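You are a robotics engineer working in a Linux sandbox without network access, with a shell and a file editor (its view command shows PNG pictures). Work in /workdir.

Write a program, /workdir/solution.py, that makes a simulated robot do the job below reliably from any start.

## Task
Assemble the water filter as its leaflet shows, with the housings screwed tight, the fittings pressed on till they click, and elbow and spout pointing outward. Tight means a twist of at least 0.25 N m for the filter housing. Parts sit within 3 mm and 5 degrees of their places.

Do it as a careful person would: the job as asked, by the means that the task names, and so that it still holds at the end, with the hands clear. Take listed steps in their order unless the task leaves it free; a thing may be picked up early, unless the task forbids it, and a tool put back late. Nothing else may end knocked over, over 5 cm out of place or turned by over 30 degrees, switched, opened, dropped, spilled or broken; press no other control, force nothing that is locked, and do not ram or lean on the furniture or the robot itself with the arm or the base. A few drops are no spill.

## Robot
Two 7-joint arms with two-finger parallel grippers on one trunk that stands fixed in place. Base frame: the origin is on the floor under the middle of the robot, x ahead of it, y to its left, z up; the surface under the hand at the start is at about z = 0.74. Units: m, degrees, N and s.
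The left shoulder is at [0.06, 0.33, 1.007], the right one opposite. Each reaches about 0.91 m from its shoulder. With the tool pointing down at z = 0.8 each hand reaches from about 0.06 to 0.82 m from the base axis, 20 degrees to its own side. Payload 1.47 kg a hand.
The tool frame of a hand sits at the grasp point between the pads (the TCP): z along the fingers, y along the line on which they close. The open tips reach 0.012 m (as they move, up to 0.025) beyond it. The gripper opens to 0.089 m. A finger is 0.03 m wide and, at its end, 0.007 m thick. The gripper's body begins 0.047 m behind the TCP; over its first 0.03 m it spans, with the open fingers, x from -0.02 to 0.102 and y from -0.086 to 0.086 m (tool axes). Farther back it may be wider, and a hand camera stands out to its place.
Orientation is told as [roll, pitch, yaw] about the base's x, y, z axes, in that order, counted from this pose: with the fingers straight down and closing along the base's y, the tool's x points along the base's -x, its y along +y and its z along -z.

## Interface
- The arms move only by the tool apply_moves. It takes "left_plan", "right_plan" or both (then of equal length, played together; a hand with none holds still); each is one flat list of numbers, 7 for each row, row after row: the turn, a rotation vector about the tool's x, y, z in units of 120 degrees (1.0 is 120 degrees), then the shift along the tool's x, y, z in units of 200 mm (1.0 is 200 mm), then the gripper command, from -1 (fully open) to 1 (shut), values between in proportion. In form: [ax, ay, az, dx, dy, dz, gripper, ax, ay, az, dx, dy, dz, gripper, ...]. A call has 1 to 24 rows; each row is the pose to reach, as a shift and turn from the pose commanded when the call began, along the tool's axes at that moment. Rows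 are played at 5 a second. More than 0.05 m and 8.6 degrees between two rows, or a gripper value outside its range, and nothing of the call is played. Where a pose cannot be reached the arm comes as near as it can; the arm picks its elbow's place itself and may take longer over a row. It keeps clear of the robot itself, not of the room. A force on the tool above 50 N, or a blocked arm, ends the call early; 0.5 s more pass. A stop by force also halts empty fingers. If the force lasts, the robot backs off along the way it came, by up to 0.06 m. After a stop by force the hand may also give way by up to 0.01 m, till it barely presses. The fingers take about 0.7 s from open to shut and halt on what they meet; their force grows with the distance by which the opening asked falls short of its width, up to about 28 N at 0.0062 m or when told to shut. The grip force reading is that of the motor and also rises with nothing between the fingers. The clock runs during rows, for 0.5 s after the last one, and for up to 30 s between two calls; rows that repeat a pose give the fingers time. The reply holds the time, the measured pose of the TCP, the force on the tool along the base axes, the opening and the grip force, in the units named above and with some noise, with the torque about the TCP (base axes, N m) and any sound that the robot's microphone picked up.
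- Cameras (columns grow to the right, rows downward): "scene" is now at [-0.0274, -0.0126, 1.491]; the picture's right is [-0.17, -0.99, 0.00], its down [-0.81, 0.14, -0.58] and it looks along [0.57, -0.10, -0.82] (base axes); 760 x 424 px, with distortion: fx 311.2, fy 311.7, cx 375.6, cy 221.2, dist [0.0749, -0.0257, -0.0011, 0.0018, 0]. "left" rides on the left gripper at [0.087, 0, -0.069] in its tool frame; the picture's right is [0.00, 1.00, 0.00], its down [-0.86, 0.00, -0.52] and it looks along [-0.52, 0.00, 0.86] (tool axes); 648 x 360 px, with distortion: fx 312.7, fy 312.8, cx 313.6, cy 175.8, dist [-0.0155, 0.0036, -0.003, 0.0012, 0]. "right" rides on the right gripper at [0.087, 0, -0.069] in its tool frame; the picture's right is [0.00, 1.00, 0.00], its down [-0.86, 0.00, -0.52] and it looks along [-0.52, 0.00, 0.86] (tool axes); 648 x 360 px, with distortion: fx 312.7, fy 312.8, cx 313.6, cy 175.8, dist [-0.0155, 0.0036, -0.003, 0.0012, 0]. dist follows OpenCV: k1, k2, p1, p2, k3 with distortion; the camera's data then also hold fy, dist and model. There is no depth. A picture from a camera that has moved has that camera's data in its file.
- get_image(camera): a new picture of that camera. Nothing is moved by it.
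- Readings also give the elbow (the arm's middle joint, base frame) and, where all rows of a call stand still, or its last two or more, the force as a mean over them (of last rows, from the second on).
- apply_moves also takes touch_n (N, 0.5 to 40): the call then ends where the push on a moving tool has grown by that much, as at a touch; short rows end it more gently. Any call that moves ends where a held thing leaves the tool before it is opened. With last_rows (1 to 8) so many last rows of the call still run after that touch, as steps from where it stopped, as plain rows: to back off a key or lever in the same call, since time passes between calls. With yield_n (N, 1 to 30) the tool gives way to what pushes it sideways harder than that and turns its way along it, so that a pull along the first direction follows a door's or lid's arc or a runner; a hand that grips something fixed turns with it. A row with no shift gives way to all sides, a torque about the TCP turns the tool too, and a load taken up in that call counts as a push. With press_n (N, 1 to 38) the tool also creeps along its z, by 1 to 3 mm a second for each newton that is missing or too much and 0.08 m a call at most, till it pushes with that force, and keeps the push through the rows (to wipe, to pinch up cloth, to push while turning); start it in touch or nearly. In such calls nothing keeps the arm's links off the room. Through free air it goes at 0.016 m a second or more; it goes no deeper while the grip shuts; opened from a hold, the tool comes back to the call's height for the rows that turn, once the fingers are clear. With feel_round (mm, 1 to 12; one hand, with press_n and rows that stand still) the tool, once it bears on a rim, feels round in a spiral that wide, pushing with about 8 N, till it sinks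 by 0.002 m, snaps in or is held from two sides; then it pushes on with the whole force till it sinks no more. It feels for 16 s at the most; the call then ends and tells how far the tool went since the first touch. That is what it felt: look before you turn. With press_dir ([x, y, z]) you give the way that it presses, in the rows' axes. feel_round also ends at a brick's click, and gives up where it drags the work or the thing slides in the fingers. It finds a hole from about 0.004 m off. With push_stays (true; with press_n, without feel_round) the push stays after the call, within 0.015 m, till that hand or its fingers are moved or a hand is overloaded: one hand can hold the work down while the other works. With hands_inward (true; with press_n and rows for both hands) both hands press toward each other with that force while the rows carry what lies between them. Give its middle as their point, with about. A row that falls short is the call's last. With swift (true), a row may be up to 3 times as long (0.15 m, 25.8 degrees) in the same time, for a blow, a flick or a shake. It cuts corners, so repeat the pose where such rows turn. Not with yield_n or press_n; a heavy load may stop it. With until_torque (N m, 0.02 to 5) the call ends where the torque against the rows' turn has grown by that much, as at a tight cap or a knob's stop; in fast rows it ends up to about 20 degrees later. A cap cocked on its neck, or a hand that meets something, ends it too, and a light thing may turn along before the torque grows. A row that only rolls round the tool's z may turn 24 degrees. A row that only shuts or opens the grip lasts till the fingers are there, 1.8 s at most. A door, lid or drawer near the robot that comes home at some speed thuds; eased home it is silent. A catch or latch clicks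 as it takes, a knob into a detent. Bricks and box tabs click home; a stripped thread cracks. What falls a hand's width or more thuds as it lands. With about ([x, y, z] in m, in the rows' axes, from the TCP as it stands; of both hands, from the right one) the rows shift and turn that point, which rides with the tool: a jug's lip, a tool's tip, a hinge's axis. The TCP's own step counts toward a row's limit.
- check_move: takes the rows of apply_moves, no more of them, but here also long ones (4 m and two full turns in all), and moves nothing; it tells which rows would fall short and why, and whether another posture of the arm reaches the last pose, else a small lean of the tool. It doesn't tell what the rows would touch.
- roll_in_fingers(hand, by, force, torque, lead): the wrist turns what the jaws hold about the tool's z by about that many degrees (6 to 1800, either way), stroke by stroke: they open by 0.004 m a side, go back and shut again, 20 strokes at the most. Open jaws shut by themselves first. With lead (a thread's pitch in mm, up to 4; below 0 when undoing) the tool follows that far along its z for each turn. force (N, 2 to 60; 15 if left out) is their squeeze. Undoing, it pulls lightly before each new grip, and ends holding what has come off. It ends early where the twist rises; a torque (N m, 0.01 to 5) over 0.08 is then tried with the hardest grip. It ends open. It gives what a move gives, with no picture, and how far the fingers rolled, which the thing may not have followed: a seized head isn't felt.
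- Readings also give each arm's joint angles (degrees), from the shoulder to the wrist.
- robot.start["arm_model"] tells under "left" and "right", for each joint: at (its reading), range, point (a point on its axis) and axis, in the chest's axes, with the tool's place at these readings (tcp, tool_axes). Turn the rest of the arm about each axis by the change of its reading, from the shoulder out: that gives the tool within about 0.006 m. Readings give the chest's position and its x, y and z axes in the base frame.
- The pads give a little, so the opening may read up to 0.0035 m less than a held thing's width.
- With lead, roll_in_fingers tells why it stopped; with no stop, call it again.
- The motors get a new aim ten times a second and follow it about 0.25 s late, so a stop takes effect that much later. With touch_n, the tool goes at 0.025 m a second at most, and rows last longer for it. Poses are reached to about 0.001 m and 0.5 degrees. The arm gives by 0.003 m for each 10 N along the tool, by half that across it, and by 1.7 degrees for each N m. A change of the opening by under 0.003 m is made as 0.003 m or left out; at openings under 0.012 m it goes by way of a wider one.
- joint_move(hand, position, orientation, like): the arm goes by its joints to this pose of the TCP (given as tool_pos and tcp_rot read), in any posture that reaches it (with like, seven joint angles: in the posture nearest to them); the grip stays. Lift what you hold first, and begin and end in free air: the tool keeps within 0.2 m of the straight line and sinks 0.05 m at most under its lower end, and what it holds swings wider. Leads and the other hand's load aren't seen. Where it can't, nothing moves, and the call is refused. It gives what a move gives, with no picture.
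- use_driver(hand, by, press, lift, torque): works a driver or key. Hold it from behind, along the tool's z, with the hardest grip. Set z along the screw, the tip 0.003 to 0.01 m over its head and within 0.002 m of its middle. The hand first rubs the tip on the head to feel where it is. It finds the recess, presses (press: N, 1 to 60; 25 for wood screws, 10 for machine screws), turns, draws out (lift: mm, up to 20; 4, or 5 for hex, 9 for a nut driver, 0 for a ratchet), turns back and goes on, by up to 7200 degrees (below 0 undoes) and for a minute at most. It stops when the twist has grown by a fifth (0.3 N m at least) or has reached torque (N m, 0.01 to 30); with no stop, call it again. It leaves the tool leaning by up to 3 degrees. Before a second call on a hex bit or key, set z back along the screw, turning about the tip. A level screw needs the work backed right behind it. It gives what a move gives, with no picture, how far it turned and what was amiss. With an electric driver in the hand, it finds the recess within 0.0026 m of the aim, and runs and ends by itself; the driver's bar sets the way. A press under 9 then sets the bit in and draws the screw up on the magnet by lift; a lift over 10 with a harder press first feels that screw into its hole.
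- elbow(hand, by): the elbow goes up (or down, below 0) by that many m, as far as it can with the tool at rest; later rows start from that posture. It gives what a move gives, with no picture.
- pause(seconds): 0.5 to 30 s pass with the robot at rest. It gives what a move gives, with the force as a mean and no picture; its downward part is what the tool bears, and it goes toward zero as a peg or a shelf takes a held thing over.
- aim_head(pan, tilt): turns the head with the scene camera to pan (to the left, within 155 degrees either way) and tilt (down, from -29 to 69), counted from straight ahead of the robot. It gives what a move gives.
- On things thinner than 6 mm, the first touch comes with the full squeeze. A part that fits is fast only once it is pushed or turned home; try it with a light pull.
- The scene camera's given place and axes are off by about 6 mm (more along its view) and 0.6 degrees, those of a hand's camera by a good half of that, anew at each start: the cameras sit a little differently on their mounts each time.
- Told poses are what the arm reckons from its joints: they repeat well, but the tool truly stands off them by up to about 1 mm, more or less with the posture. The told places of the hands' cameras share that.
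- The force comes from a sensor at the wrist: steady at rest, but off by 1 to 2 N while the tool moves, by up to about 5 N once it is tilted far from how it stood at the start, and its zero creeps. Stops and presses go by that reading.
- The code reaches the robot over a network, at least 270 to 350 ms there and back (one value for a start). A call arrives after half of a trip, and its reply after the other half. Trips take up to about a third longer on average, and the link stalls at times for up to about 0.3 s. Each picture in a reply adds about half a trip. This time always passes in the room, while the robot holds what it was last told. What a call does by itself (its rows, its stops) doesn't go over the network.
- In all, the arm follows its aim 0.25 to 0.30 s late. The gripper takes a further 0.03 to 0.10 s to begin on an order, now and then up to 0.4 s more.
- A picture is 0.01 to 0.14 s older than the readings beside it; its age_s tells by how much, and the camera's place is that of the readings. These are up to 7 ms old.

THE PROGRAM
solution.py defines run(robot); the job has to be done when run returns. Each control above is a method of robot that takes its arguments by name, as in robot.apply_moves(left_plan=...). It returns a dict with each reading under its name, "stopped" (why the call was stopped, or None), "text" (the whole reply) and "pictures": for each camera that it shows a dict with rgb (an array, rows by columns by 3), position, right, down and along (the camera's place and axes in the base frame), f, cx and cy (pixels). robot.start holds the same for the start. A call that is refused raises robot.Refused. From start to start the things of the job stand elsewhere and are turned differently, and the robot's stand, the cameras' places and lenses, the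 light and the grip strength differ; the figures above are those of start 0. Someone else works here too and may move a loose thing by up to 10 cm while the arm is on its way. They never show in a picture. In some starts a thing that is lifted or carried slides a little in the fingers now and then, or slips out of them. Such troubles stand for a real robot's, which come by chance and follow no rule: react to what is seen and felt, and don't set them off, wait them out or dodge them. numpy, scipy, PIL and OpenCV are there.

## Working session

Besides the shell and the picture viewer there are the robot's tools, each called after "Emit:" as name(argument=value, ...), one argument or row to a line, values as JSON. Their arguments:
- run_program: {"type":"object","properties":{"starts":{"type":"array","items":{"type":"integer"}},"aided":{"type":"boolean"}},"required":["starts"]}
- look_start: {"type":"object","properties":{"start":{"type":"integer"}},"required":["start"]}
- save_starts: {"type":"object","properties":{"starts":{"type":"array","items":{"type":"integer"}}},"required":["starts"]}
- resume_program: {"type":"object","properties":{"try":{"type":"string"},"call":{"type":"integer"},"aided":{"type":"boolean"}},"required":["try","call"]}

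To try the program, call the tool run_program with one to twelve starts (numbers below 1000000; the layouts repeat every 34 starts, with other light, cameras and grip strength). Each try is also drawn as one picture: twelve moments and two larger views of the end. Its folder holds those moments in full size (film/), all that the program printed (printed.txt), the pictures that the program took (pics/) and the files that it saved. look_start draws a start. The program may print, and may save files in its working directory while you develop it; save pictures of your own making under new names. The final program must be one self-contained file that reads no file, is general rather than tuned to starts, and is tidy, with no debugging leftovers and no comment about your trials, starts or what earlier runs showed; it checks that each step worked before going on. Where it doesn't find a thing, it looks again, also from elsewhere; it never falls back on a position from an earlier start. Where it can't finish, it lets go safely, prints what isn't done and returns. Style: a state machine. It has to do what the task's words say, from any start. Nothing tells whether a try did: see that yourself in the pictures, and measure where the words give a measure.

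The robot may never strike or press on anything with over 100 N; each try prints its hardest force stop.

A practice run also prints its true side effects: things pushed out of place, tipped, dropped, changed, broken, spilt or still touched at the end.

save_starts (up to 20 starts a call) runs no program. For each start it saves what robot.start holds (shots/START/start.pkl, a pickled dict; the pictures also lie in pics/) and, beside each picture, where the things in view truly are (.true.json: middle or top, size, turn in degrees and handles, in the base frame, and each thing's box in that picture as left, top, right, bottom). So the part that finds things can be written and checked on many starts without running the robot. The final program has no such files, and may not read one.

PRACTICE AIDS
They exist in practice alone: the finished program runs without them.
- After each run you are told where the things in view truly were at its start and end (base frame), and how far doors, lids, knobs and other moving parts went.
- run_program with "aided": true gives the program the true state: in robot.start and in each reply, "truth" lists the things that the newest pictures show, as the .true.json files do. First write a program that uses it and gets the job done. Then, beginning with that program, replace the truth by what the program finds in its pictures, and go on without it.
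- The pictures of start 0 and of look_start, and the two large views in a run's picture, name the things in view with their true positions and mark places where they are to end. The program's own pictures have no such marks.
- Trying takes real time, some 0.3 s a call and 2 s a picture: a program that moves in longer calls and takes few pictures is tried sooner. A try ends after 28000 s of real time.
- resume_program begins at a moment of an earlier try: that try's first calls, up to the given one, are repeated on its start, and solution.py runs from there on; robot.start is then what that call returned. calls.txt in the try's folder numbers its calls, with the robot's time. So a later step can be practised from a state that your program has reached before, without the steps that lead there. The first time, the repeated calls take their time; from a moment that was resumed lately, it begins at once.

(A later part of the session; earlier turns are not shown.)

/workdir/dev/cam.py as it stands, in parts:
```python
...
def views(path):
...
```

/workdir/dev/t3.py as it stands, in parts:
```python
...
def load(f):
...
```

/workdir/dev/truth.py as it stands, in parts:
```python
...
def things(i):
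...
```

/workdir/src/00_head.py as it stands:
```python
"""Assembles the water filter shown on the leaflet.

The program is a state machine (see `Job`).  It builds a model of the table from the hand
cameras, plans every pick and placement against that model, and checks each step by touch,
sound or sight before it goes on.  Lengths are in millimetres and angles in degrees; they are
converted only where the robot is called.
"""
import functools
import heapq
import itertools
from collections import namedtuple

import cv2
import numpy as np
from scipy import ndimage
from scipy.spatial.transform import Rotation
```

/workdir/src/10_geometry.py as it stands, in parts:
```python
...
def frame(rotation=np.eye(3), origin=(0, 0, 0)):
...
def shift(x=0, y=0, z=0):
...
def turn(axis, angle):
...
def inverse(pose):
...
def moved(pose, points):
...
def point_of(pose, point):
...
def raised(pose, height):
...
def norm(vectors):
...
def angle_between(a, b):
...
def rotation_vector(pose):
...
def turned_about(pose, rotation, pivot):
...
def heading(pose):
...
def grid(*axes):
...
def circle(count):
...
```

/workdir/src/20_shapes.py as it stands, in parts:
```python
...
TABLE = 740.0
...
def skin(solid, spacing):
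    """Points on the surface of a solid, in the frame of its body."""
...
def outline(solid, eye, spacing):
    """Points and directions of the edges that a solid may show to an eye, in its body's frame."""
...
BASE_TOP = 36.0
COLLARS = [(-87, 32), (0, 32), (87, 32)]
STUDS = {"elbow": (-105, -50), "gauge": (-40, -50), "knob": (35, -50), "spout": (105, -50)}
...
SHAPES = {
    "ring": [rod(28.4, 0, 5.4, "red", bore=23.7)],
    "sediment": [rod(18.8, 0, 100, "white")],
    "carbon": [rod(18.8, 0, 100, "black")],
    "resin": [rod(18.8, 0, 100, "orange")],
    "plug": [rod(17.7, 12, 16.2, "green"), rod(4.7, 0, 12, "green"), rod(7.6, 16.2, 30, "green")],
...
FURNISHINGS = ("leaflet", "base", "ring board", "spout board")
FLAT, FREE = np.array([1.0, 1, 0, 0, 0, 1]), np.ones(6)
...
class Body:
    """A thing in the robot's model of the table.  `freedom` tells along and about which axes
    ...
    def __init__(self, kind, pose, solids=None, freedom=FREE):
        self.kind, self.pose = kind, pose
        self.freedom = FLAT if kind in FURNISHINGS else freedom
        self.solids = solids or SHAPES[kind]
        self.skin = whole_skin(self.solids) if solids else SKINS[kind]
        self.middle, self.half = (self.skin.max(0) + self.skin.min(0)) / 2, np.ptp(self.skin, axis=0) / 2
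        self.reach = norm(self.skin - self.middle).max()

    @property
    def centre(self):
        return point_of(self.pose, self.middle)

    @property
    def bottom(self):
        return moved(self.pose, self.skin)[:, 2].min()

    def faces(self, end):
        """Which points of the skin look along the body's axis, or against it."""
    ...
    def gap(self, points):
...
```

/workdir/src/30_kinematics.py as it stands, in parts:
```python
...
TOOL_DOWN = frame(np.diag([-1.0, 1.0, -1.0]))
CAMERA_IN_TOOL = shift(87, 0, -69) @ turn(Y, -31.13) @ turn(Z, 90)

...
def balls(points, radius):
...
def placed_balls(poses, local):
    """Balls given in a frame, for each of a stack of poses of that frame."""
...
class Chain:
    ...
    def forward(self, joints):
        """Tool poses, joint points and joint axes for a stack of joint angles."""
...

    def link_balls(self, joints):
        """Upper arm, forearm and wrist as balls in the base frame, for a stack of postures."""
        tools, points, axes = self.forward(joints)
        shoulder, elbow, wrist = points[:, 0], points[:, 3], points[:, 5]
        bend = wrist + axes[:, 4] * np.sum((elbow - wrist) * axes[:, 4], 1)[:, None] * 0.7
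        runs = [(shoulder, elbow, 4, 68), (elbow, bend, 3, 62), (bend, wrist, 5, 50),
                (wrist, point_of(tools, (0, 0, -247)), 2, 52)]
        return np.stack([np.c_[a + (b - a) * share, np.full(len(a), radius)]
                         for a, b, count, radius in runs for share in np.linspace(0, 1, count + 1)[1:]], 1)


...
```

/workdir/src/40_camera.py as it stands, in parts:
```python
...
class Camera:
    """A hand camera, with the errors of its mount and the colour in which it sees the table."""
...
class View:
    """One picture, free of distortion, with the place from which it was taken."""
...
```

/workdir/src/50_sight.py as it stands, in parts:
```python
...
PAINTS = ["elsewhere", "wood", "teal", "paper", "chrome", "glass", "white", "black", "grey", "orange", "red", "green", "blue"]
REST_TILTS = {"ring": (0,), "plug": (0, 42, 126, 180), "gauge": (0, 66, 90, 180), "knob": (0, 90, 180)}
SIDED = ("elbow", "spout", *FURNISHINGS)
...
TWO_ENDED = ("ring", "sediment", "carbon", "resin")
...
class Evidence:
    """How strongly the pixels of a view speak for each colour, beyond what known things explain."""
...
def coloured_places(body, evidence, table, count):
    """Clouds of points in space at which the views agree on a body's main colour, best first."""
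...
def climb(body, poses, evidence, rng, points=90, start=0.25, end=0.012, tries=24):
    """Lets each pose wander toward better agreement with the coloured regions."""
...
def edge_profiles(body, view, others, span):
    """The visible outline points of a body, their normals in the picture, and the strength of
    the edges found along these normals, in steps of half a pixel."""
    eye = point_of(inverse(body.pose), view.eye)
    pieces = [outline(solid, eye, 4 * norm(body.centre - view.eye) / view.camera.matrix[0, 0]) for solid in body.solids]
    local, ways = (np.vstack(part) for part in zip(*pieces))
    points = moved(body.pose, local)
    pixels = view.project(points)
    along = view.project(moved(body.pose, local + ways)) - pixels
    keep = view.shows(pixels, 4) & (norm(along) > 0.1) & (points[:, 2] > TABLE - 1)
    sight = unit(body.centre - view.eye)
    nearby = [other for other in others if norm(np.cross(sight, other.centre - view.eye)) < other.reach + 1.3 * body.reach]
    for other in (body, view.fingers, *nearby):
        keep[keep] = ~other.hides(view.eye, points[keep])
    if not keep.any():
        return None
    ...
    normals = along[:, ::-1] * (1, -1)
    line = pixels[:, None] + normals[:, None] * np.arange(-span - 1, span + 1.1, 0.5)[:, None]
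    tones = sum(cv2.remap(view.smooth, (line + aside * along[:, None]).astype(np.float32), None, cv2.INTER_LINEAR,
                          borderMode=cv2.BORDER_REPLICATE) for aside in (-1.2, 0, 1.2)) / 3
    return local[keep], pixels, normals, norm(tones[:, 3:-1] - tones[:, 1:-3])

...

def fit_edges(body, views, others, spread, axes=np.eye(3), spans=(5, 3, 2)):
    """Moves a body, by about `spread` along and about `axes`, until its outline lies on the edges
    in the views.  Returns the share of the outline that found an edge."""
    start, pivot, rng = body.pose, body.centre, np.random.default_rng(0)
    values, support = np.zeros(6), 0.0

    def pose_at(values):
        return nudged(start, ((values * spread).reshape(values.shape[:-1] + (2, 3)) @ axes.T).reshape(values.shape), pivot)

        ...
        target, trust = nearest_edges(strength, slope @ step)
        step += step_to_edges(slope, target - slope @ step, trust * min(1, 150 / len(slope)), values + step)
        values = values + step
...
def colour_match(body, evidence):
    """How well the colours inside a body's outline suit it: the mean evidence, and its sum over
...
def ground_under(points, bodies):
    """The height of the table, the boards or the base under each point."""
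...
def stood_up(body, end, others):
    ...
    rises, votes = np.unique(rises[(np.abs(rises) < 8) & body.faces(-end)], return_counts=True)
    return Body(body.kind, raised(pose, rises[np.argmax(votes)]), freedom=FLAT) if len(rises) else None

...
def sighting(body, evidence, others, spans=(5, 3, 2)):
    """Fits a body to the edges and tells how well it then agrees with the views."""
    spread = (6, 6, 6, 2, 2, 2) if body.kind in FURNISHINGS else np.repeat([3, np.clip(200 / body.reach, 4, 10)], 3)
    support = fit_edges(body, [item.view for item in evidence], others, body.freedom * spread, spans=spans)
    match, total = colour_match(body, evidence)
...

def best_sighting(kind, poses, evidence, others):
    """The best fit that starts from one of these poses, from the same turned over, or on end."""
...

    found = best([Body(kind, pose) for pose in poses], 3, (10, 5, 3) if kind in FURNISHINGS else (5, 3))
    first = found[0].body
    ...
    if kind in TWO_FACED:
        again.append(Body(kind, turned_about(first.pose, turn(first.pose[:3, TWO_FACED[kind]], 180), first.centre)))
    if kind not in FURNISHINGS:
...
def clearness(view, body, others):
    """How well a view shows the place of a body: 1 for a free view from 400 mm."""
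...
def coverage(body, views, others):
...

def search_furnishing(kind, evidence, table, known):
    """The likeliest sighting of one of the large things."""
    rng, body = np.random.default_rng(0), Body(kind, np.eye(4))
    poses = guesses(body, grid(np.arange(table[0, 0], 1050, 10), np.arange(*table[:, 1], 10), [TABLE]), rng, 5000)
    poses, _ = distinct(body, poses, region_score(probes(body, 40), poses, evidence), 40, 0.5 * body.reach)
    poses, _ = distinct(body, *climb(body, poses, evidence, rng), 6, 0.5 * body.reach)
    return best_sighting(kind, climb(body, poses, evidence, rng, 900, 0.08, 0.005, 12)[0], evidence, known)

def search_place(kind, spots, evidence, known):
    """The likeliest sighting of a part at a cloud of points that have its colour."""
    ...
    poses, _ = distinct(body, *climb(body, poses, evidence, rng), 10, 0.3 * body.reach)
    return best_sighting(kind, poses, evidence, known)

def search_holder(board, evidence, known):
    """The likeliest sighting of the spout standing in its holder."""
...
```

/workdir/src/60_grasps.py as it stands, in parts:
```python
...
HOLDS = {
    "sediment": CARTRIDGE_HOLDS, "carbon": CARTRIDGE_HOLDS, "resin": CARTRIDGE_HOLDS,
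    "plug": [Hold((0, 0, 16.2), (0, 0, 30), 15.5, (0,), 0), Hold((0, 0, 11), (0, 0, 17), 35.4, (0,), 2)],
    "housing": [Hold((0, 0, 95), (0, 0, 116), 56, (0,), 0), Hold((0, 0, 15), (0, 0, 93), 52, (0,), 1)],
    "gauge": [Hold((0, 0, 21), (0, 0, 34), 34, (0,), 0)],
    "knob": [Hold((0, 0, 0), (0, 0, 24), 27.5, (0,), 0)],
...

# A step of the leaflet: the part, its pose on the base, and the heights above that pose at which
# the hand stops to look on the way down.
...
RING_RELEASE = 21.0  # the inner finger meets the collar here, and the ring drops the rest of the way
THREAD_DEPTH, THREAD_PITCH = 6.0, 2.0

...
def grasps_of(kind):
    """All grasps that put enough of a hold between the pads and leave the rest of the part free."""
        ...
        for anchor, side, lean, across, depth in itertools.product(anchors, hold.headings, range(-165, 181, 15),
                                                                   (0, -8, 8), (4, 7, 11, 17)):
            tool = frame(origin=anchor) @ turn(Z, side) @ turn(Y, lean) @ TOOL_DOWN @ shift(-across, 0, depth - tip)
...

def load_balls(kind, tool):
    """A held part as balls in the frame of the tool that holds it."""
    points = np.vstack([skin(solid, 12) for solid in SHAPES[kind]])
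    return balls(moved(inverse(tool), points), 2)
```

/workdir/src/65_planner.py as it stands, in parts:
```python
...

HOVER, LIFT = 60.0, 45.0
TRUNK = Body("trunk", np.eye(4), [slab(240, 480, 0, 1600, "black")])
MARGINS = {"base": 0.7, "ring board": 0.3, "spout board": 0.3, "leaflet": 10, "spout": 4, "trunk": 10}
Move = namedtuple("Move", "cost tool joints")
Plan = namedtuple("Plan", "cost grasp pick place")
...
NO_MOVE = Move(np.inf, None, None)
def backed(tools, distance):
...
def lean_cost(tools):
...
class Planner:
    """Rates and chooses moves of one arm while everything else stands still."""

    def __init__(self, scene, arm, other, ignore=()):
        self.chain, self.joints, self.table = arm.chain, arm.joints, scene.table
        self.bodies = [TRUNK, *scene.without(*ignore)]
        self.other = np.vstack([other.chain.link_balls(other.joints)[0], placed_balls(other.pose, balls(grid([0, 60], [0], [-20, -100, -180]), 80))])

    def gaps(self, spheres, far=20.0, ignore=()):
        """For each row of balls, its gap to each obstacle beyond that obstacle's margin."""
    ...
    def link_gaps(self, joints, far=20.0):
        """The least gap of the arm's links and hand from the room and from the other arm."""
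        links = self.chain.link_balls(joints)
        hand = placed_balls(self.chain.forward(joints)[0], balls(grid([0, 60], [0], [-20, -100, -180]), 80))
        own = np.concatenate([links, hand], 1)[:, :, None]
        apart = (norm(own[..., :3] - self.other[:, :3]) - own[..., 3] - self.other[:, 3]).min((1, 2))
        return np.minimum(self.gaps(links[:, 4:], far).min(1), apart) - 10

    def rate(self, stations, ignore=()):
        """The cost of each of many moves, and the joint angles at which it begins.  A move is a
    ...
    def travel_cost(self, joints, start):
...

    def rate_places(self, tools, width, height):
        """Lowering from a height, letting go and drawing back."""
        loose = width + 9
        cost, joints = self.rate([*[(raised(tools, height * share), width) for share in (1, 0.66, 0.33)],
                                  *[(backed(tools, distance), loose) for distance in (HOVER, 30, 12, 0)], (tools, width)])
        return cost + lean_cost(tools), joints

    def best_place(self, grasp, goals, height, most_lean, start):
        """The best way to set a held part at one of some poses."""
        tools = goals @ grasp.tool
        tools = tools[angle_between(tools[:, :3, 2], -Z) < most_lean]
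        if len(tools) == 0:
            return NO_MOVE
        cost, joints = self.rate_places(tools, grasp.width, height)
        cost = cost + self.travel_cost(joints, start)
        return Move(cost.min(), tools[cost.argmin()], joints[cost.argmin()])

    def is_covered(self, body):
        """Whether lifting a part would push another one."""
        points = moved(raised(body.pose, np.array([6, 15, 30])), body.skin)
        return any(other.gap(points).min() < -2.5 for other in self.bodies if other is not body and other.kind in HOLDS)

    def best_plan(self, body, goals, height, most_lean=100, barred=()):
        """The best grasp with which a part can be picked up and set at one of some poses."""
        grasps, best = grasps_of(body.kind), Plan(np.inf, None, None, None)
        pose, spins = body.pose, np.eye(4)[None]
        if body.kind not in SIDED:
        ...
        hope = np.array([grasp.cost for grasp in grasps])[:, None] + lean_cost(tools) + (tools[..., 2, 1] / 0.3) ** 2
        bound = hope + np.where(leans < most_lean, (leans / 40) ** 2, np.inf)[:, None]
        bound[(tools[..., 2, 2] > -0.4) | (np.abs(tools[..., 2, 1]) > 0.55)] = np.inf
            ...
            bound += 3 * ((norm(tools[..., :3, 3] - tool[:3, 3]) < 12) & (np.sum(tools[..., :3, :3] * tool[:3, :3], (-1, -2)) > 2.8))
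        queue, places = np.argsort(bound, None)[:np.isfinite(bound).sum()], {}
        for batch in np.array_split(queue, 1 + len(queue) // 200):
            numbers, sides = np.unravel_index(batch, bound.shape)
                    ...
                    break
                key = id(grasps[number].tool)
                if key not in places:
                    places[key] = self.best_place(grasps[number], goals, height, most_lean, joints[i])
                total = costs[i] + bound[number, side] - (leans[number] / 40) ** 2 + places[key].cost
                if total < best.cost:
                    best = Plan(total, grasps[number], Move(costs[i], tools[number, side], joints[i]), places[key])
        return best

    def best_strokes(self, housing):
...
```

```bash
cd /workdir && df -h . | tail -1; du -sh runs shots; python - <<'E'
exec(open('dev/load.py').read())
np.set_printoptions(precision=2)
out=[]
for n in range(0,40,4):
    s=pickle.load(open(f'shots/{n}/start.pkl','rb'))
    for side in ('left','right'):
        T=frame(Rotation.from_euler('xyz',s[side+'_tcp_rot'],degrees=True).as_matrix(),1000*np.array(s[side+'_tool_pos']))@TOOL_DOWN
        v=View(Camera(s['pictures'][side]),s['pictures'][side],89)
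        C=inverse(T)@v.told
        out.append(np.r_[C[:3,3],rotation_vector(inverse(CAMERA_IN_TOOL)@C)])
print(np.mean(out,0),np.std(out,0))
print(s['arm_model']['left']['range'])
L=pickle.load(open('runs/013_start31/log.pkl','rb'))
seen=set()
for f in glob.glob('runs/*/log.pkl'):
  for n,kw,r in pickle.load(open(f,'rb')):
    if r.get('stopped'): 
        l=[x for x in r['text'].split('\n') if x.startswith('stopped')]
        if r['stopped'] not in seen: seen.add(r['stopped']); print(n,{k:v for k,v in kw.items() if 'plan' not in k},'|',r['stopped'],'|',l)
print(L[-1][2].keys())
E
head -20 runs/014_start65/calls.txt | cut -c1-200; ls runs/014_start65/pics; cut -c1-230 runs/014_start65/printed.txt | head -50
```

```text
/dev/vda        252G  2.0G   80G   3% /
382M	runs
133M	shots
[ 86.59   0.01 -69.68  -0.02   0.01  -0.02] [0.51 0.48 0.15 0.04 0.05 0.06]
[[-175.0, 175.0], [-116.0, 118.0], [-175.0, 175.0], [-3.0, 181.0], [-175.0, 175.0], [-95.0, 178.0], [-175.0, 175.0]]
apply_moves {} | stopped in row 1 (right hand): the held thing left the tool; the commanded pose is now the measured one | ['stopped in row 1 (right hand): the held thing left the tool; the commanded pose is now the measured one']
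apply_moves {'touch_n': 3} | stopped in row 1 (right hand): the force on the tool changed by as much as was asked; the commanded pose now lies on the row's line, as far along as the tool got | ["stopped in row 1 (right hand): the force on the tool changed by as much as was asked; the commanded pose now lies on the row's line, as far along as the tool got"]
apply_moves {} | stopped in row 5 (right hand): the arm was blocked (forearm on something outside); the commanded pose is now the measured one | ['stopped in row 5 (right hand): the arm was blocked (forearm on something outside); the commanded pose is now the measured one']
apply_moves {} | stopped in row 2 (right hand): the arm was blocked; the commanded pose is now the measured one | ['stopped in row 2 (right hand): the arm was blocked; the commanded pose is now the measured one']
apply_moves {'press_n': 10, 'feel_round': 5} | stopped in row 4 (right hand): it sank and bears again, or is held from two sides; the commanded pose is now the measured one | ['stopped in row 4 (right hand): it sank and bears again, or is held from two sides; the commanded pose is now the measured one']
start {} | stopped in row 2 (right hand): the force on the tool changed by as much as was asked; the commanded pose now lies on the row's line, as far along as the tool got | ["stopped in row 2 (right hand): the force on the tool changed by as much as was asked; the commanded pose now lies on the row's line, as far along as the tool got"]
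apply_moves {'touch_n': 3} | stopped in row 1 (left hand): the force on the tool changed by as much as was asked; the commanded pose now lies on the row's line, as far along as the tool got | ["stopped in row 1 (left hand): the force on the tool changed by as much as was asked; the commanded pose now lies on the row's line, as far along as the tool got"]
apply_moves {'touch_n': 5} | stopped in row 2 (left hand): the force on the tool changed by as much as was asked; the commanded pose now lies on the row's line, as far along as the tool got | ["stopped in row 2 (left hand): the force on the tool changed by as much as was asked; the commanded pose now lies on the row's line, as far along as the tool got"]
apply_moves {} | stopped in row 5 (right hand): the held thing left the tool; the commanded pose is now the measured one | ['stopped in row 5 (right hand): the held thing left the tool; the commanded pose is now the measured one']
roll_in_fingers {'hand': 'right', 'by': 360, 'force': 30, 'torque': 0.4, 'lead': 3} | the jaws are shut, and hold nothing | ['stopped: the jaws are shut, and hold nothing']
joint_move {'hand': 'right', 'position': [0.34838845315425226, -0.42, 1.0501774917017017], 'orientation': [0.0, 11.130000000000008, 0.0], 'like': [-15.034818665546512, -25.301035917595794, 0.014794732305992514, 126.05683660102123, -2.8624479434273744, 89.99816237095514, 165.24277202644092]} | stopped (right hand): the force on the tool passed its limit at 50 N (the readings are from after the stop); the commanded pose is now the measured one | ['stopped (right hand): the force on the tool passed its limit at 50 N (the readings are from after the stop); the commanded pose is now the measured one']
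roll_in_fingers {'hand': 'right', 'by': 240, 'force': 30, 'torque': 0.4, 'lead': 3} | the twist at the wrist rose to the torque asked for | ['stopped: the twist at the wrist rose to the torque asked for']
dict_keys(['stopped', 'text', 'time_s', 'left_tool_pos', 'left_tcp_rot', 'left_contact_force', 'left_wrist_torque', 'left_grip_width', 'left_grasp_force', 'left_joint angles', 'left_elbow', 'right_tool_pos', 'right_tcp_rot', 'right_contact_force', 'right_wrist_torque', 'right_grip_width', 'right_grasp_force', 'right_joint angles', 'right_elbow', "right joints allow a turn about the tool's z of", 'chest position', 'chest axes', 'head pan, tilt', 'hardest press of base, trunk or arm so far', 'stops so far', 'truth', 'pictures'])
1 7.1 s joint_move
2 9.2 s joint_move
3 10.9 s apply_moves
4 13.5 s apply_moves
5 15.2 s apply_moves
6 16.9 s apply_moves
7 18.1 s apply_moves
8 19.6 s joint_move
9 21.1 s apply_moves
10 22.6 s apply_moves
11 30.9 s apply_moves
12 33.1 s apply_moves
13 35.4 s apply_moves
14 36.9 s apply_moves
15 39.1 s apply_moves
16 42.0 s joint_move
17 44.3 s apply_moves
18 46.1 s apply_moves
19 47.9 s apply_moves
20 49.5 s apply_moves
000_left.json
000_left.png
000_right.json
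000_right.png
000_scene.json
000_scene.png
044_right.json
044_right.png
left jm err [0.2 0.2 0.1] [0.  0.2 0. ] q [-10. -33.   0. 125.   0.  88. 170.] dq [-3.  0.  2. -0.  1.  0. -1.] t 7.1 3.5 None
right jm err [0.2 0.4 0.1] [-0.3  0.2 -0.1] q [  36.    2.    0.  109.    0.   69. -144.] dq [ 12.   0. -12.  -0.   0.   0.  -0.] t 9.2 1.2 None
grip0.0: t15.2 [451.8, -42.1, 772.2] F [-0.0, -0.3, 0.2] Tz -0.01 w 27.6 g 27.7 
lift: t16.9 [451.9, -42.4, 808.1] F [0.0, 0.0, -0.4] Tz 0.0 w 27.6 g 28.1 
lift: t18.1 [452.0, -42.1, 839.8] F [0.0, -0.2, -0.3] Tz -0.01 w 27.6 g 28.0 
right jm err [ 0.2  0.3 -0.4] [-0.1  0.1  0.1] q [  33.   24.    0.  108.    0.   49. -147.] dq [-2.  0.  2. -0. -1.  0.  1.] t 19.6 1.2 None
touch: t22.6 [522.2, -31.5, 822.1] F [0.0, 0.0, 0.3] Tz 0.0 w 27.6 g 28.3 ['stopped in row 1 (right hand): the force on the tool changed by as much as was asked; the commanded pose now l']
bottom 0.7893677442494834
feel 776.5: t30.9 [518.5, -29.7, 809.2] F [0.2, -0.8, 7.0] Tz 0.0 w 27.6 g 27.9 ['the right tool went since the first touch: [-0.0044, 0.0014, -0.0129]', 'stopped in row 4 (right hand): it sank and bears again, or is held from two
press15 774.7: t33.1 [519.4, -29.7, 807.4] F [-4.4, -3.8, 13.1] Tz 0.02 w 27.6 g 28.0 ['heard: snap']
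grip0.044: t35.4 [519.4, -29.7, 807.4] F [0.0, -0.1, -0.2] Tz 0.0 w 43.7 g 0.1 
up: t36.9 [519.1, -29.5, 860.0] F [-0.2, -0.1, -0.2] Tz 0.0 w 43.7 g 0.0 
right jm err [ 0.8  0.8 -0.3] [ 0.  -0.1 -0. ] q [ -4.   3.   0. 108.   0.  69. -94.] dq [ 4.  0. -4. -0.  0. -0. -0.] t 42.0 1.4 None
grip0.0: t47.9 [549.9, -365.0, 881.7] F [-0.1, 0.1, 0.0] Tz 0.0 w 12.0 g 27.9 
lift: t49.5 [549.6, -365.1, 917.3] F [0.0, 0.2, -0.8] Tz 0.0 w 12.0 g 28.4 
lift: t51.2 [549.5, -365.2, 989.5] F [0.0, -0.4, -1.3] Tz -0.01 w 12.0 g 27.9 
right jm err [0.3 0.5 0.4] [0.1 0.  0.2] q [ 27.   8.   0. 104.   0.  68. 117.] dq [-3.  0.  3. -0. -0.  0.  0.] t 56.4 3.8 None
touch: t59.5 [519.8, -100.6, 923.8] F [-0.3, -0.2, -0.1] Tz 0.0 w 12.0 g 27.6 ['stopped in row 1 (right hand): the force on the tool changed by as much as was asked; the commanded pose now l']
bottom 0.7898
feel 777.2: t67.0 [518.3, -102.4, 911.2] F [-0.6, -0.5, 5.9] Tz -0.02 w 12.0 g 28.3 ['the right tool went since the first touch: [-0.0018, -0.0024, -0.0125]', 'stopped in row 4 (right hand): it sank and bears again, or is held fro
press15 776.6: t69.3 [519.6, -102.2, 910.6] F [-2.1, -2.7, 12.1] Tz 0.01 w 12.0 g 28.3 
press19 776.5: t71.5 [519.9, -102.1, 910.5] F [-4.0, -3.8, 17.4] Tz 0.02 w 12.0 g 28.2 
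press23 775.5: t73.8 [520.0, -102.4, 909.5] F [-6.2, -4.9, 21.4] Tz 0.05 w 12.0 g 27.6 ['heard: snap']
grip0.028: t76.1 [519.9, -102.7, 909.4] F [-0.2, -0.1, -0.3] Tz 0.0 w 28.1 g 0.0 
up: t77.6 [517.5, -102.3, 956.7] F [-0.1, -0.3, -0.3] Tz -0.01 w 28.1 g 0.0 
right jm err [-0.6 -0.1 -0.7] [0.07 0.17 0.37] q [ 42. -18.   0. 158. -80.  28. -68.] dq [-3. -0.  2.  0.  0. -1. -1.] t 83.5 2.4 None
65.76000237464905
```

```bash
cd /workdir && python - <<'E'
exec(open('dev/load.py').read())
np.set_printoptions(precision=2)
def pose(r,side): return frame(Rotation.from_euler('xyz',r[side+'_tcp_rot'],degrees=True).as_matrix(),1000*np.array(r[side+'_tool_pos']))@TOOL_DOWN
def told(p): return frame(Rotation.from_matrix(np.transpose([p["right"], p["down"], p["along"]])).as_matrix(),1000*np.array(p['position']))
for f in sorted(glob.glob('runs/*/log.pkl'))[1:]:
  L=pickle.load(open(f,'rb')); print(f); c=0
  for i,(n,kw,r) in enumerate(L):
    for side,p in (r.get('pictures') or {}).items():
        if side=='scene': continue
        j=i
        while side+'_tcp_rot' not in L[j][2]: j-=1
        k=i+1
        while k<len(L) and side+'_tcp_rot' not in L[k][2]: k+=1
        C=inverse(pose(L[j][2],side))@told(p); c+=1
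        if c<9: print('  ',side,L[j][0],C[:3,3],rotation_vector(inverse(CAMERA_IN_TOOL)@C),L[j][2][side+'_tcp_rot'])
E
```

```text
runs/007_start31/log.pkl
   right start [ 87.   -0.2 -69.6] [-0.06  0.   -0.04] [0.0, 0.0, 0.0]
   left start [ 86.88   0.45 -69.55] [-0.02 -0.06 -0.01] [0.0, -0.1, 0.1]
   left joint_move [ 86.88  -0.32 -69.95] [ 0.01 -0.    0.08] [0.5, -58.7, -90.4]
   left joint_move [ 86.67  -0.38 -70.19] [0.01 0.01 0.05] [0.6, -58.7, -90.5]
   left apply_moves [ 87.52  -0.32 -69.75] [ 0.03 -0.    0.04] [-0.1, 0.1, -89.8]
   left apply_moves [ 87.12  -0.32 -69.75] [0.03 0.02 0.05] [-0.1, 0.1, -89.8]
   left apply_moves [ 87.22  -0.32 -69.75] [0.03 0.02 0.05] [-0.1, 0.1, -89.8]
   left apply_moves [ 87.02  -0.32 -69.75] [0.03 0.02 0.05] [-0.1, 0.1, -89.8]
runs/008_start31/log.pkl
   right start [ 87.   -0.2 -69.6] [-0.06  0.   -0.04] [0.0, 0.0, 0.0]
   left start [ 86.88   0.45 -69.55] [-0.02 -0.06 -0.01] [0.0, -0.1, 0.1]
   left apply_moves [ 87.5   -0.52 -69.6 ] [-0.07  0.06 -0.02] [-0.1, 0.0, -90.0]
   left apply_moves [ 87.5  -0.4 -69.5] [-0.08  0.09 -0.  ] [0.0, 0.0, -90.0]
   left apply_moves [ 87.18  -0.32 -69.35] [-0.02 -0.01  0.02] [-0.1, -0.1, -90.0]
   right apply_moves [ 86.76  -0.17 -69.5 ] [-0.08 -0.07 -0.04] [-0.1, -0.2, 0.1]
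   right apply_moves [ 86.66  -0.47 -69.25] [-0.07 -0.02 -0.01] [-0.1, 0.3, 0.1]
   right apply_moves [ 86.72  -0.39 -69.95] [-0.11  0.04  0.03] [-0.2, 0.1, 0.1]
runs/008_start65/log.pkl
   right start [ 86.3  -0.3 -69.6] [ 0.08 -0.01 -0.05] [0.0, 0.0, 0.0]
   left start [ 87.4   -0.05 -69.6 ] [ 0.03 -0.02  0.01] [0.0, 0.0, 0.1]
   left apply_moves [ 86.62  -1.08 -69.75] [-0.06 -0.07 -0.05] [0.1, 0.1, -90.0]
   left apply_moves [ 86.92  -0.94 -69.55] [-0.03 -0.05 -0.  ] [-0.2, 0.1, -90.0]
   left apply_moves [ 86.6   -0.92 -69.3 ] [-0.01 -0.06 -0.  ] [-0.1, 0.0, -90.0]
   right apply_moves [ 86.48  -0.02 -70.15] [ 0.09 -0.01 -0.05] [-0.1, -0.1, 0.0]
   right apply_moves [ 86.3   -0.42 -69.5 ] [ 0.05 -0.02 -0.05] [-0.1, 0.0, 0.0]
   right apply_moves [ 86.2   -0.52 -69.6 ] [ 0.07 -0.02 -0.06] [-0.1, 0.0, 0.0]
runs/009_start65/log.pkl
   right start [ 86.3  -0.3 -69.6] [ 0.08 -0.01 -0.05] [0.0, 0.0, 0.0]
   left start [ 87.4   -0.05 -69.6 ] [ 0.03 -0.02  0.01] [0.0, 0.0, 0.1]
   left apply_moves [ 86.8   -0.63 -69.7 ] [-0.04 -0.09 -0.02] [0.1, 0.0, -90.1]
   left apply_moves [ 86.7   -0.93 -69.7 ] [-0.05 -0.08 -0.03] [0.1, 0.0, -90.1]
   left apply_moves [ 86.8   -0.83 -69.5 ] [-0.04 -0.09 -0.03] [0.1, 0.0, -90.1]
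   left apply_moves [ 86.6   -0.83 -69.7 ] [-0.05 -0.06 -0.01] [0.1, 0.0, -90.1]
   left apply_moves [ 87.    -0.63 -69.7 ] [-0.03 -0.08 -0.03] [0.1, 0.0, -90.1]
   left apply_moves [ 86.4   -0.43 -69.8 ] [-0.02 -0.08 -0.04] [0.1, 0.0, -90.1]
runs/010_start31/log.pkl
   right start [ 87.   -0.2 -69.6] [-0.06  0.   -0.04] [0.0, 0.0, 0.0]
   left start [ 86.88   0.45 -69.55] [-0.02 -0.06 -0.01] [0.0, -0.1, 0.1]
   left apply_moves [ 87.    -0.33 -70.3 ] [-0.09  0.06  0.06] [0.1, 0.0, -89.9]
   left apply_moves [ 86.8    0.73 -69.7 ] [-0.09 -0.03  0.  ] [-0.1, 0.0, 0.1]
   left apply_moves [ 87.3    0.23 -69.8 ] [-0.09 -0.    0.01] [-0.1, 0.0, 0.1]
   right apply_moves [ 86.94  -0.5  -69.8 ] [-0.13 -0.03  0.02] [0.0, 0.2, 0.0]
   left apply_moves [ 86.94   0.28 -70.22] [-0.05  0.03  0.04] [0.1, -34.0, -60.2]
   left roll_in_fingers [ 86.94   0.28 -70.22] [-0.05  0.03  0.04] [0.1, -34.0, -60.2]
runs/011_start31/log.pkl
   right start [ 87.   -0.2 -69.6] [-0.06  0.   -0.04] [0.0, 0.0, 0.0]
   left start [ 86.88   0.45 -69.55] [-0.02 -0.06 -0.01] [0.0, -0.1, 0.1]
   right apply_moves [ 85.92   0.85 -70.55] [ 0.01  0.06 -0.03] [0.0, 0.1, -89.9]
   right apply_moves [ 86.72   0.03 -69.55] [0.   0.11 0.02] [-0.1, 0.1, -89.9]
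   right apply_moves [ 86.54  -0.35 -69.7 ] [-0.04  0.1   0.03] [0.0, 0.2, -89.9]
   right apply_moves [ 86.98   0.17 -69.35] [-0.06  0.07  0.06] [0.1, -0.1, -89.9]
   right apply_moves [ 86.4    0.04 -69.6 ] [0.02 0.08 0.03] [0.4, 0.0, -89.9]
   right apply_moves [ 86.38   0.29 -69.35] [-0.07 -0.02 -0.02] [0.2, -0.1, -89.9]
runs/012_start31/log.pkl
   left apply_moves [ 87.22  -0.03 -69.93] [-0.03  0.02  0.04] [0.1, -34.0, -60.2]
   left apply_moves [ 87.15  -0.08 -69.88] [-0.03  0.02  0.05] [0.1, -34.0, -60.2]
   left apply_moves [ 87.15  -0.08 -69.88] [-0.03  0.02  0.05] [0.1, -34.0, -60.2]
runs/013_start31/log.pkl
   right start [ 87.   -0.2 -69.6] [-0.06  0.   -0.04] [0.0, 0.0, 0.0]
   left start [ 86.88   0.45 -69.55] [-0.02 -0.06 -0.01] [0.0, -0.1, 0.1]
   right apply_moves [ 86.42   0.05 -69.75] [-0.09  0.05  0.01] [0.0, 0.1, 0.1]
   right apply_moves [ 86.72  -0.35 -69.65] [-0.07  0.03 -0.  ] [0.0, 0.1, 0.1]
   right apply_moves [ 86.5   -0.38 -69.9 ] [-0.02  0.01 -0.06] [0.1, 0.0, 0.0]
   right apply_moves [ 86.8    0.13 -69.4 ] [0.01 0.02 0.06] [-0.1, 0.0, -89.9]
   right apply_moves [ 86.71  -0.46 -69.25] [-0.1   0.02  0.  ] [-0.4, -0.3, 17.6]
   right apply_moves [ 86.55  -0.38 -69.55] [-0.02 -0.04 -0.05] [-0.2, 0.3, 17.4]
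runs/014_start65/log.pkl
   right start [ 86.3  -0.3 -69.6] [ 0.08 -0.01 -0.05] [0.0, 0.0, 0.0]
   left start [ 87.4   -0.05 -69.6 ] [ 0.03 -0.02  0.01] [0.0, 0.0, 0.1]
   right joint_move [ 85.82  -0.1  -69.42] [ 0.04 -0.15  0.05] [0.1, -43.7, 0.3]
```

```bash
cd /workdir && cp -r src /workdir/dev/src_v1 && python - <<'E'
import re
def sub(f,a,b,n=1):
    s=open(f).read(); assert s.count(a)>=1,(f,a); assert n==0 or s.count(a)==n,(f,a,s.count(a)); open(f,'w').write(s.replace(a,b))
sub('src/00_head.py','import functools\n','import copy\nimport functools\n')
sub('src/00_head.py','from collections import namedtuple\n','from collections import Counter, defaultdict, namedtuple\nfrom dataclasses import dataclass\n')
sub('src/00_head.py','from scipy.spatial.transform import Rotation','from scipy.spatial import cKDTree\nfrom scipy.spatial.transform import Rotation')
sub('src/30_kinematics.py','shift(87, 0, -69)','shift(86.7, 0, -69.6)')
sub('src/20_shapes.py','''    @property
    def centre(self):''','''    def at(self, pose, freedom=None):
        """A copy of the body at another pose."""
        other = copy.copy(self)
        other.pose, other.freedom = pose, self.freedom if freedom is None else freedom
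        return other

    @property
    def centre(self):''')
f='src/50_sight.py'
sub(f,'"knob": (0, 90, 180)}','"knob": (0, 90, 180), "spout": (90,)}')
sub(f,'''    the edges found along these normals, in steps of half a pixel."""
    eye = point_of(inverse(body.pose), view.eye)
    pieces = [outline(solid, eye, 4 * norm(body.centre - view.eye) / view.camera.matrix[0, 0]) for solid in body.solids]
''','''    the edges found along these normals, in steps of half a pixel.  Close up, where a pixel is
    finer than the shapes are known, several pixels count as one."""
    eye, grain = point_of(inverse(body.pose), view.eye), norm(body.centre - view.eye) / view.camera.matrix[0, 0]
    zoom = max(1, 0.65 / grain)
    pieces = [outline(solid, eye, 4 * grain * zoom) for solid in body.solids]
''')
sub(f,'''normals[:, None] * np.arange(-span - 1, span + 1.1, 0.5)[:, None]''','''normals[:, None] * zoom * np.arange(-span - 1, span + 1.1, 0.5)[:, None]''')
sub(f,'''    return local[keep], pixels, normals, norm(''','''    return local[keep], pixels, normals / zoom, norm(''')
sub(f,'''def fit_edges(body, views, others, spread, axes=np.eye(3), spans=(5, 3, 2)):
    """Moves a body, by about `spread` along and about `axes`, until its outline lies on the edges
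    in the views.  Returns the share of the outline that found an edge."""
    start, pivot, rng = body.pose, body.centre, np.random.default_rng(0)
''','''def fit_edges(body, views, others, spread, spans, pivot=None, weight=150):
    """Moves a body, by about `spread` along and about the axes of a pivot frame, until its outline
    lies on the edges in the views.  Returns the share of the outline that found an edge."""
    pivot = frame(origin=body.centre) if pivot is None else pivot
    start, axes, rng = body.pose, pivot[:3, :3], np.random.default_rng(0)
''')
sub(f,'.reshape(values.shape), pivot)','.reshape(values.shape), pivot[:3, 3])')
sub(f,'trust * min(1, 150 / len(slope))','trust * min(1, weight / len(slope))')
sub(f,'body.freedom * spread, spans=spans)','body.freedom * spread, spans)')
sub(f,'''def best_sighting(kind, poses, evidence, others):''','''def best_sighting(shape, poses, evidence, others):''')
sub(f,'''    found = best([Body(kind, pose) for pose in poses], 3,''','''    kind = shape.kind
    found = best([shape.at(pose) for pose in poses], 3,''')
sub(f,'again.append(Body(kind, turned_about(','again.append(shape.at(turned_about(')
sub(f,'''def search_furnishing(kind, evidence, table, known):
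    """The likeliest sighting of one of the large things."""
    rng, body = np.random.default_rng(0), Body(kind, np.eye(4))
''','''def search_furnishing(body, evidence, table, known):
    """The likeliest sighting of one of the large things."""
    rng = np.random.default_rng(0)
''')
sub(f,'return best_sighting(kind, climb(','return best_sighting(body, climb(')
sub(f,'return best_sighting(kind, poses, evidence, known)','return best_sighting(body, poses, evidence, known)')
sub(f,'Body(body.kind, raised(pose, rises[np.argmax(votes)]), freedom=FLAT)','body.at(raised(pose, rises[np.argmax(votes)]), FLAT)')
E
cat > src/55_scene.py <<'E'


# --------------------------------------------------------------------------------------------
# The model of the table
# --------------------------------------------------------------------------------------------

# What there is, in the order in which it is best looked for, and the edge support that proves it.
STOCK = {"base": (1, 0.37), "leaflet": (1, 0.33), "spout board": (1, 0.33), "ring board": (1, 0.33),
         "ring": (3, 0.6), "plug": (3, 0.56), "resin": (1, 0.6), "sediment": (1, 0.62), "carbon": (1, 0.58),
         "spout": (1, 0.3), "housing": (3, 0.34), "knob": (1, 0.64), "gauge": (1, 0.66), "elbow": (1, 0.6)}


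def convincing(found, share=1.0):
    return found.support > share * STOCK[found.body.kind][1] and found.match > 0.2


class Scene:
    """Where everything is.  `mounted` holds the parts on the base with their poses on it, and
    `held` the part in a hand.  `hints` are places where missing things may be."""

    def __init__(self, table):
        self.table, self.bodies, self.mounted, self.held, self.hints = table, [], {}, None, {}

    def all_of(self, kind):
        return [body for body in self.bodies if body.kind == kind]

    def loose(self):
        return [body for body in self.without(*self.mounted) if body.kind not in FURNISHINGS]

    def without(self, *bodies):
        """What stands on the table, but for some bodies."""
        gone = (self.held, *bodies, *(() if self.all_of("base") else self.mounted))
        return [body for body in self.bodies if body not in gone]

    def missing(self):
        return [kind for kind, (count, _) in STOCK.items() if len(self.all_of(kind)) < count]

    @property
    def base(self):
        return self.all_of("base")[0]

    def assembly(self, pose, *but):
        """The base at some pose with the parts on it, as one body."""
        return Body("base", pose, SHAPES["base"] + [solid._replace(pose=seat @ solid.pose) for body, seat in self.mounted.items()
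                                                    for solid in body.solids if body not in but])

    def move_base(self, pose):
        self.base.pose = shift(*pose[:2, 3], TABLE) @ turn(Z, heading(pose))
        for body, seat in self.mounted.items():
            body.pose = self.base.pose @ seat

    def mount(self, body, seat):
        self.mounted[body], body.pose, body.freedom = seat, self.base.pose @ seat, FLAT

    def lose(self, body):
        """Takes a thing that is not where it was thought to be out of the model."""
        self.bodies.remove(body)
        self.mounted.pop(body, None)
        self.hints[body.kind] = [body.centre]

    def evidence(self, views, *unknown):
        return [Evidence(view, self.table, self.without(*unknown)) for view in views]

    def has_room(self, body):
        points = moved(body.pose, body.skin)
        return all(np.mean(other.gap(points) < -4) < 0.15 for other in self.without() if other.kind != "leaflet")

    def sightings(self, kind, views):
        """Sightings of a thing of this kind that is not in the model yet, likeliest first."""
        evidence, known = self.evidence(views), self.without()
        if kind in FURNISHINGS:
            shape = self.assembly(np.eye(4)) if kind == "base" else Body(kind.replace("ring", "spout"), np.eye(4))
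            yield search_furnishing(shape, evidence, self.table, known)
            return
        if kind == "spout" and self.all_of("spout board"):
            yield search_holder(self.all_of("spout board")[0], evidence, known)
        for spots in coloured_places(Body(kind, np.eye(4)), evidence, self.table, 3):
            yield search_place(kind, spots, evidence, known)

    def add(self, body):
        if body.kind in FURNISHINGS:
            on_left = "board" in body.kind and body.centre[1] > np.mean(self.table[:, 1])
            body = Body("ring board" if on_left else body.kind, body.pose)
        self.bodies.append(body)
        if body.kind == "base":
            self.move_base(body.pose)

    def find(self, kind, views):
        """Adds one more thing of a kind, if the views show it.  Otherwise notes the best hints."""
        doubtful = []
        for found in self.sightings(kind, views):
            seen_enough = kind in FURNISHINGS or coverage(found.body, views, self.without()) > 1.5
            if convincing(found) and seen_enough and self.has_room(found.body):
                self.add(found.body)
                return True
            doubtful.append((found.match * found.support, found.body.centre))
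        self.hints[kind] = [centre for worth, centre in sorted(doubtful, key=lambda one: -one[0]) if worth > 0.08]
        return False

    def take_stock(self, views, kinds=STOCK):
        """Looks for what is missing; each find explains some pixels and so helps the next."""
        tried = {}
        while todo := [kind for kind in self.missing() if kind in kinds and tried.get(kind) != len(self.bodies)]:
            kind = min(todo, key=lambda kind: kind in tried and kind not in FURNISHINGS or tried.get(kind, 0) / 100)
            if not self.find(kind, views):
                tried[kind] = len(self.bodies)

    def confirm(self, body, view):
        """Fits a part to a close view.  False if the view does not show it at its place."""
        found = sighting(body.at(body.pose), self.evidence([view], body), self.without(body), (9, 4, 2))
        if convincing(found, 0.85):
            body.pose = found.body.pose
        return convincing(found, 0.85)

    def vanished(self, view):
        """The loose parts whose places a view shows well, but empty."""
        return [body for body in self.loose() if clearness(view, body, self.without(body)) > 1.3 and body.kind != "spout"
                and colour_match(body, self.evidence([view], body))[0] < -0.3]

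    def sight_base(self, view, seat, *but):
        """Fits the base to a close view of a seat.  Returns the base's pose as the view shows it,
        which shares the camera's errors with all else in that view, or None if it is not there."""
        whole = self.assembly(self.base.pose, *but)
        others = [*self.without(self.base, *self.mounted), *but]
        support = fit_edges(whole, [view], others, (3, 3, 1, 0.25, 0.25, 1), (9, 4, 2), frame(origin=(whole.pose @ seat)[:3, 3]))
        if support < 0.2:
            return None
        self.move_base(whole.pose)
        return whole.pose

    def sight_held(self, view, grip):
        """Fits the held part to a view from its hand; `grip` is the frame between the pads.  One
        view tells little of its distance, so there it stays much as it was thought to be."""
        trial = self.held.at(self.held.pose)
        support = fit_edges(trial, [view], [], (2, 0.8, 1.5, 1, 5, 1.5), (9, 4, 2), grip, 12)
        if support > 0.25:
            self.held.pose = trial.pose
        return support > 0.25

    def free_spots(self, body, radius):
        """Level places near the work where a part can be set down, and the room around each."""
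        spots = grid(np.arange(self.table[0, 0] + 60, 760, 20), np.arange(self.table[0, 1] + 160, self.table[1, 1] - 100, 20), [TABLE])
        spots = spots[np.abs(spots[:, 1] - self.base.centre[1]) < 480]
        ground = ground_under((spots[:, None] + (radius + 6) * circle(12)).reshape(-1, 3), self.without()).reshape(-1, 12)
        points = np.vstack([moved(other.pose, other.skin) for other in self.without(body)])
        room = cKDTree(points[points[:, 2] > TABLE + 10, :2]).query(spots[:, :2])[0] - radius
        usable = (np.ptp(ground, axis=1) < 0.5) & (room > 25)
        return np.c_[spots[:, :2], ground[:, 0]][usable], room[usable]
E
python - <<'E'
def sub(f,a,b,n=1):
    s=open(f).read(); assert s.count(a)>=1,(f,a); assert n==0 or s.count(a)==n,(f,a,s.count(a)); open(f,'w').write(s.replace(a,b))
f='/workdir/src/60_grasps.py'
s=open(f).read()
a=s.index('# A step of the leaflet'); b=s.index('THREAD_DEPTH')
s=s[:a]+'''
@dataclass(eq=False)
class Step:
    """A part of the leaflet's stage, and its pose on the base.  The hand stops at some heights
    over that pose to look, and may let go where no more than `slack` is left to drop."""
    stage: int
    kind: str
    seat: np.ndarray
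    stops: tuple
    slack: float = 0.0


STEPS = [
    *[Step(2, "ring", shift(*at, BASE_TOP), (45, 27), 21) for at in COLLARS],
    *[Step(3, kind, shift(*at, BASE_TOP), (50, 32)) for kind, at in zip(("sediment", "carbon", "resin"), COLLARS)],
    *[Step(4, "plug", shift(*at, BASE_TOP + 88), (36, 18), 4) for at in COLLARS],
    *[Step(5, "housing", shift(*at, BASE_TOP + 11), (125, 20)) for at in COLLARS],
    *[Step(6, kind, shift(*STUDS[kind], BASE_TOP), (38, 20)) for kind in ("gauge", "knob")],
    Step(7, "elbow", shift(*STUDS["elbow"], BASE_TOP) @ turn(Z, 180), (38, 20)),
    Step(7, "spout", shift(*STUDS["spout"], BASE_TOP), (38, 20)),
]
FITTINGS = tuple(STUDS)
'''+s[b:]
s=s.replace("(0, -8, 8), (4, 7, 11, 17))","(0, -6, 6, -11, 11), (4, 7, 11, 17))")
s=s.replace('''def load_balls(kind, tool):
    """A held part as balls in the frame of the tool that holds it."""
    points = np.vstack([skin(solid, 12) for solid in SHAPES[kind]])
    return balls(moved(inverse(tool), points), 2)
''','''def stances(body):
    """The ways in which a part can rest, the most upright first, each as a stack of poses that
    differ in heading, with the part's middle over the origin and its lowest point at zero."""
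    for lean in sorted({lean for lean in REST_TILTS.get(body.kind, (0, 90)) if lean <= 90}):
        rolls = (0,) if lean == 0 else (90, 270) if body.kind in SIDED else (0, 180)
        poses = turn(Y, lean) @ turn(Z, rolls) @ frame(origin=-body.middle)
        if lean == 0 and body.kind in TWO_ENDED:
            poses = np.concatenate([poses, turn(X, 180) @ poses])
        poses = raised(poses, -moved(poses, body.skin)[..., 2].min(1))
        yield (turn(Z, np.arange(0, 360, 30))[:, None] @ poses).reshape(-1, 4, 4)


def load_balls(kind, in_hand):
    """A held part as balls in the frame of the tool."""
    return balls(moved(in_hand, np.vstack([skin(solid, 12) for solid in SHAPES[kind]])), 2)
''')
open(f,'w').write(s)
f='/workdir/src/65_planner.py'
sub(f,'''    """Rates and chooses moves of one arm while everything else stands still."""

    def __init__(self, scene, arm, other, ignore=()):
        self.chain, self.joints, self.table = arm.chain, arm.joints, scene.table
        self.bodies = [TRUNK, *scene.without(*ignore)]
        self.other = np.vstack([other.chain.link_balls(other.joints)[0], placed_balls(other.pose, balls(grid([0, 60], [0], [-20, -100, -180]), 80))])
''','''    """Rates and chooses moves of one arm while the other one is parked."""

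    def __init__(self, scene, arm):
        self.chain, self.joints, self.table = arm.chain, arm.joints, scene.table
        self.bodies = [TRUNK, *scene.without()]
        self.other = arm.other.chain.bulk(arm.other.parked)[0]
''')
sub(f,'''        links = self.chain.link_balls(joints)
        hand = placed_balls(self.chain.forward(joints)[0], balls(grid([0, 60], [0], [-20, -100, -180]), 80))
        own = np.concatenate([links, hand], 1)[:, :, None]
        apart = (norm(own[..., :3] - self.other[:, :3]) - own[..., 3] - self.other[:, 3]).min((1, 2))
        return np.minimum(self.gaps(links[:, 4:], far).min(1), apart) - 10
''','''        own = self.chain.bulk(joints)
        apart = (norm(own[:, :, None, :3] - self.other[:, :3]) - own[:, :, None, 3] - self.other[:, 3]).min((1, 2))
        return np.minimum(self.gaps(own[:, 4:14], far + 10).min(1), apart) - 10
''')
sub(f,'''    def rate_places(self, tools, width, height):
        """Lowering from a height, letting go and drawing back."""
        loose = width + 9
        cost, joints = self.rate([*[(raised(tools, height * share), width) for share in (1, 0.66, 0.33)],
                                  *[(backed(tools, distance), loose) for distance in (HOVER, 30, 12, 0)], (tools, width)])
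        return cost + lean_cost(tools), joints

    def best_place(self, grasp, goals, height, most_lean, start):
        """The best way to set a held part at one of some poses."""
        tools = goals @ grasp.tool
        tools = tools[angle_between(tools[:, :3, 2], -Z) < most_lean]
        if len(tools) == 0:
            return NO_MOVE
        cost, joints = self.rate_places(tools, grasp.width, height)
        cost = cost + self.travel_cost(joints, start)
        return Move(cost.min(), tools[cost.argmin()], joints[cost.argmin()])
''','''    def best_place(self, body, grasp, goals, height, start):
        """The best way to lower a held part to one of some poses, let go and draw back."""
        tools = goals @ grasp.tool
        tools = tools[angle_between(tools[:, :3, 2], -Z) < MOST_LEAN]
        if len(tools) == 0:
            return NO_MOVE
        cost, joints = self.rate([*[(raised(tools, height * share), grasp.width) for share in (1, 0.66, 0.33)],
                                  *[(backed(tools, distance), grasp.width + LET_GO) for distance in (HOVER, 30, 12, 0)],
                                  (tools, grasp.width)], [body])
        cost = cost + lean_cost(tools) + self.travel_cost(joints, start)
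        return Move(cost.min(), tools[cost.argmin()], joints[cost.argmin()])
''')
sub(f,'HOVER, LIFT = 60.0, 45.0\n','HOVER, LIFT, LET_GO, MOST_LEAN = 60.0, 45.0, 9.0, 80.0\n')
sub(f,'''    def is_covered(self, body):
        """Whether lifting a part would push another one."""
        points = moved(raised(body.pose, np.array([6, 15, 30])), body.skin)
        return any(other.gap(points).min() < -2.5 for other in self.bodies if other is not body and other.kind in HOLDS)

    def best_plan(self, body, goals, height, most_lean=100, barred=()):
        """The best grasp with which a part can be picked up and set at one of some poses."""
        grasps, best = grasps_of(body.kind), Plan(np.inf, None, None, None)
''','''    def best_plan(self, body, goals, height, barred, limit):
        """The best grasp with which a part can be picked up and set at one of some poses, if it
        costs less than a limit.  Tool poses like the barred ones cost more."""
        grasps, best = grasps_of(body.kind), Plan(limit, None, None, None)
''')
sub(f,'np.where(leans < most_lean,','np.where(leans < MOST_LEAN,')
sub(f,'''        queue, places = np.argsort(bound, None)[:np.isfinite(bound).sum()], {}
''','''        queue, places, misses = np.argsort(bound, None)[:np.isfinite(bound).sum()], {}, Counter()
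''')
sub(f,'''                key = id(grasps[number].tool)
                if key not in places:
                    places[key] = self.best_place(grasps[number], goals, height, most_lean, joints[i])
                total = costs[i] + bound[number, side] - (leans[number] / 40) ** 2 + places[key].cost
                if total < best.cost:
                    best = Plan(total, grasps[number], Move(costs[i], tools[number, side], joints[i]), places[key])
        return best
''','''                grasp = grasps[number]
                key, slant = grasp.tool.tobytes(), tuple(np.round(grasp.tool[:3, 2], 1))
                if key not in places and misses[slant] < 8:
                    places[key] = self.best_place(body, grasp, goals, height, joints[i])
                    misses[slant] += 1
                total = costs[i] + bound[number, side] - (leans[number] / 40) ** 2 + places.get(key, NO_MOVE).cost
                if total < best.cost:
                    best = Plan(total, grasp, Move(costs[i], tools[number, side], joints[i]), places[key])
        return best if best.grasp else None
''')
f='/workdir/src/30_kinematics.py'
sub(f,'''    def link_balls(self, joints):
        """Upper arm, forearm and wrist as balls in the base frame, for a stack of postures."""''','''    def bulk(self, joints):
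        """Upper arm, forearm, wrist and hand as large balls, for a stack of postures."""''')
sub(f,'''        runs = [(shoulder, elbow, 4, 68), (elbow, bend, 3, 62), (bend, wrist, 5, 50),
                (wrist, point_of(tools, (0, 0, -247)), 2, 52)]''','''        flange = point_of(tools, (0, 0, -247))
        runs = [(shoulder, elbow, 4, 68), (elbow, bend, 3, 62), (bend, wrist, 5, 50), (wrist, flange, 2, 52),
                (flange, point_of(tools, (30, 0, -20)), 3, 95)]''')
E
```

```text
(no output)
```

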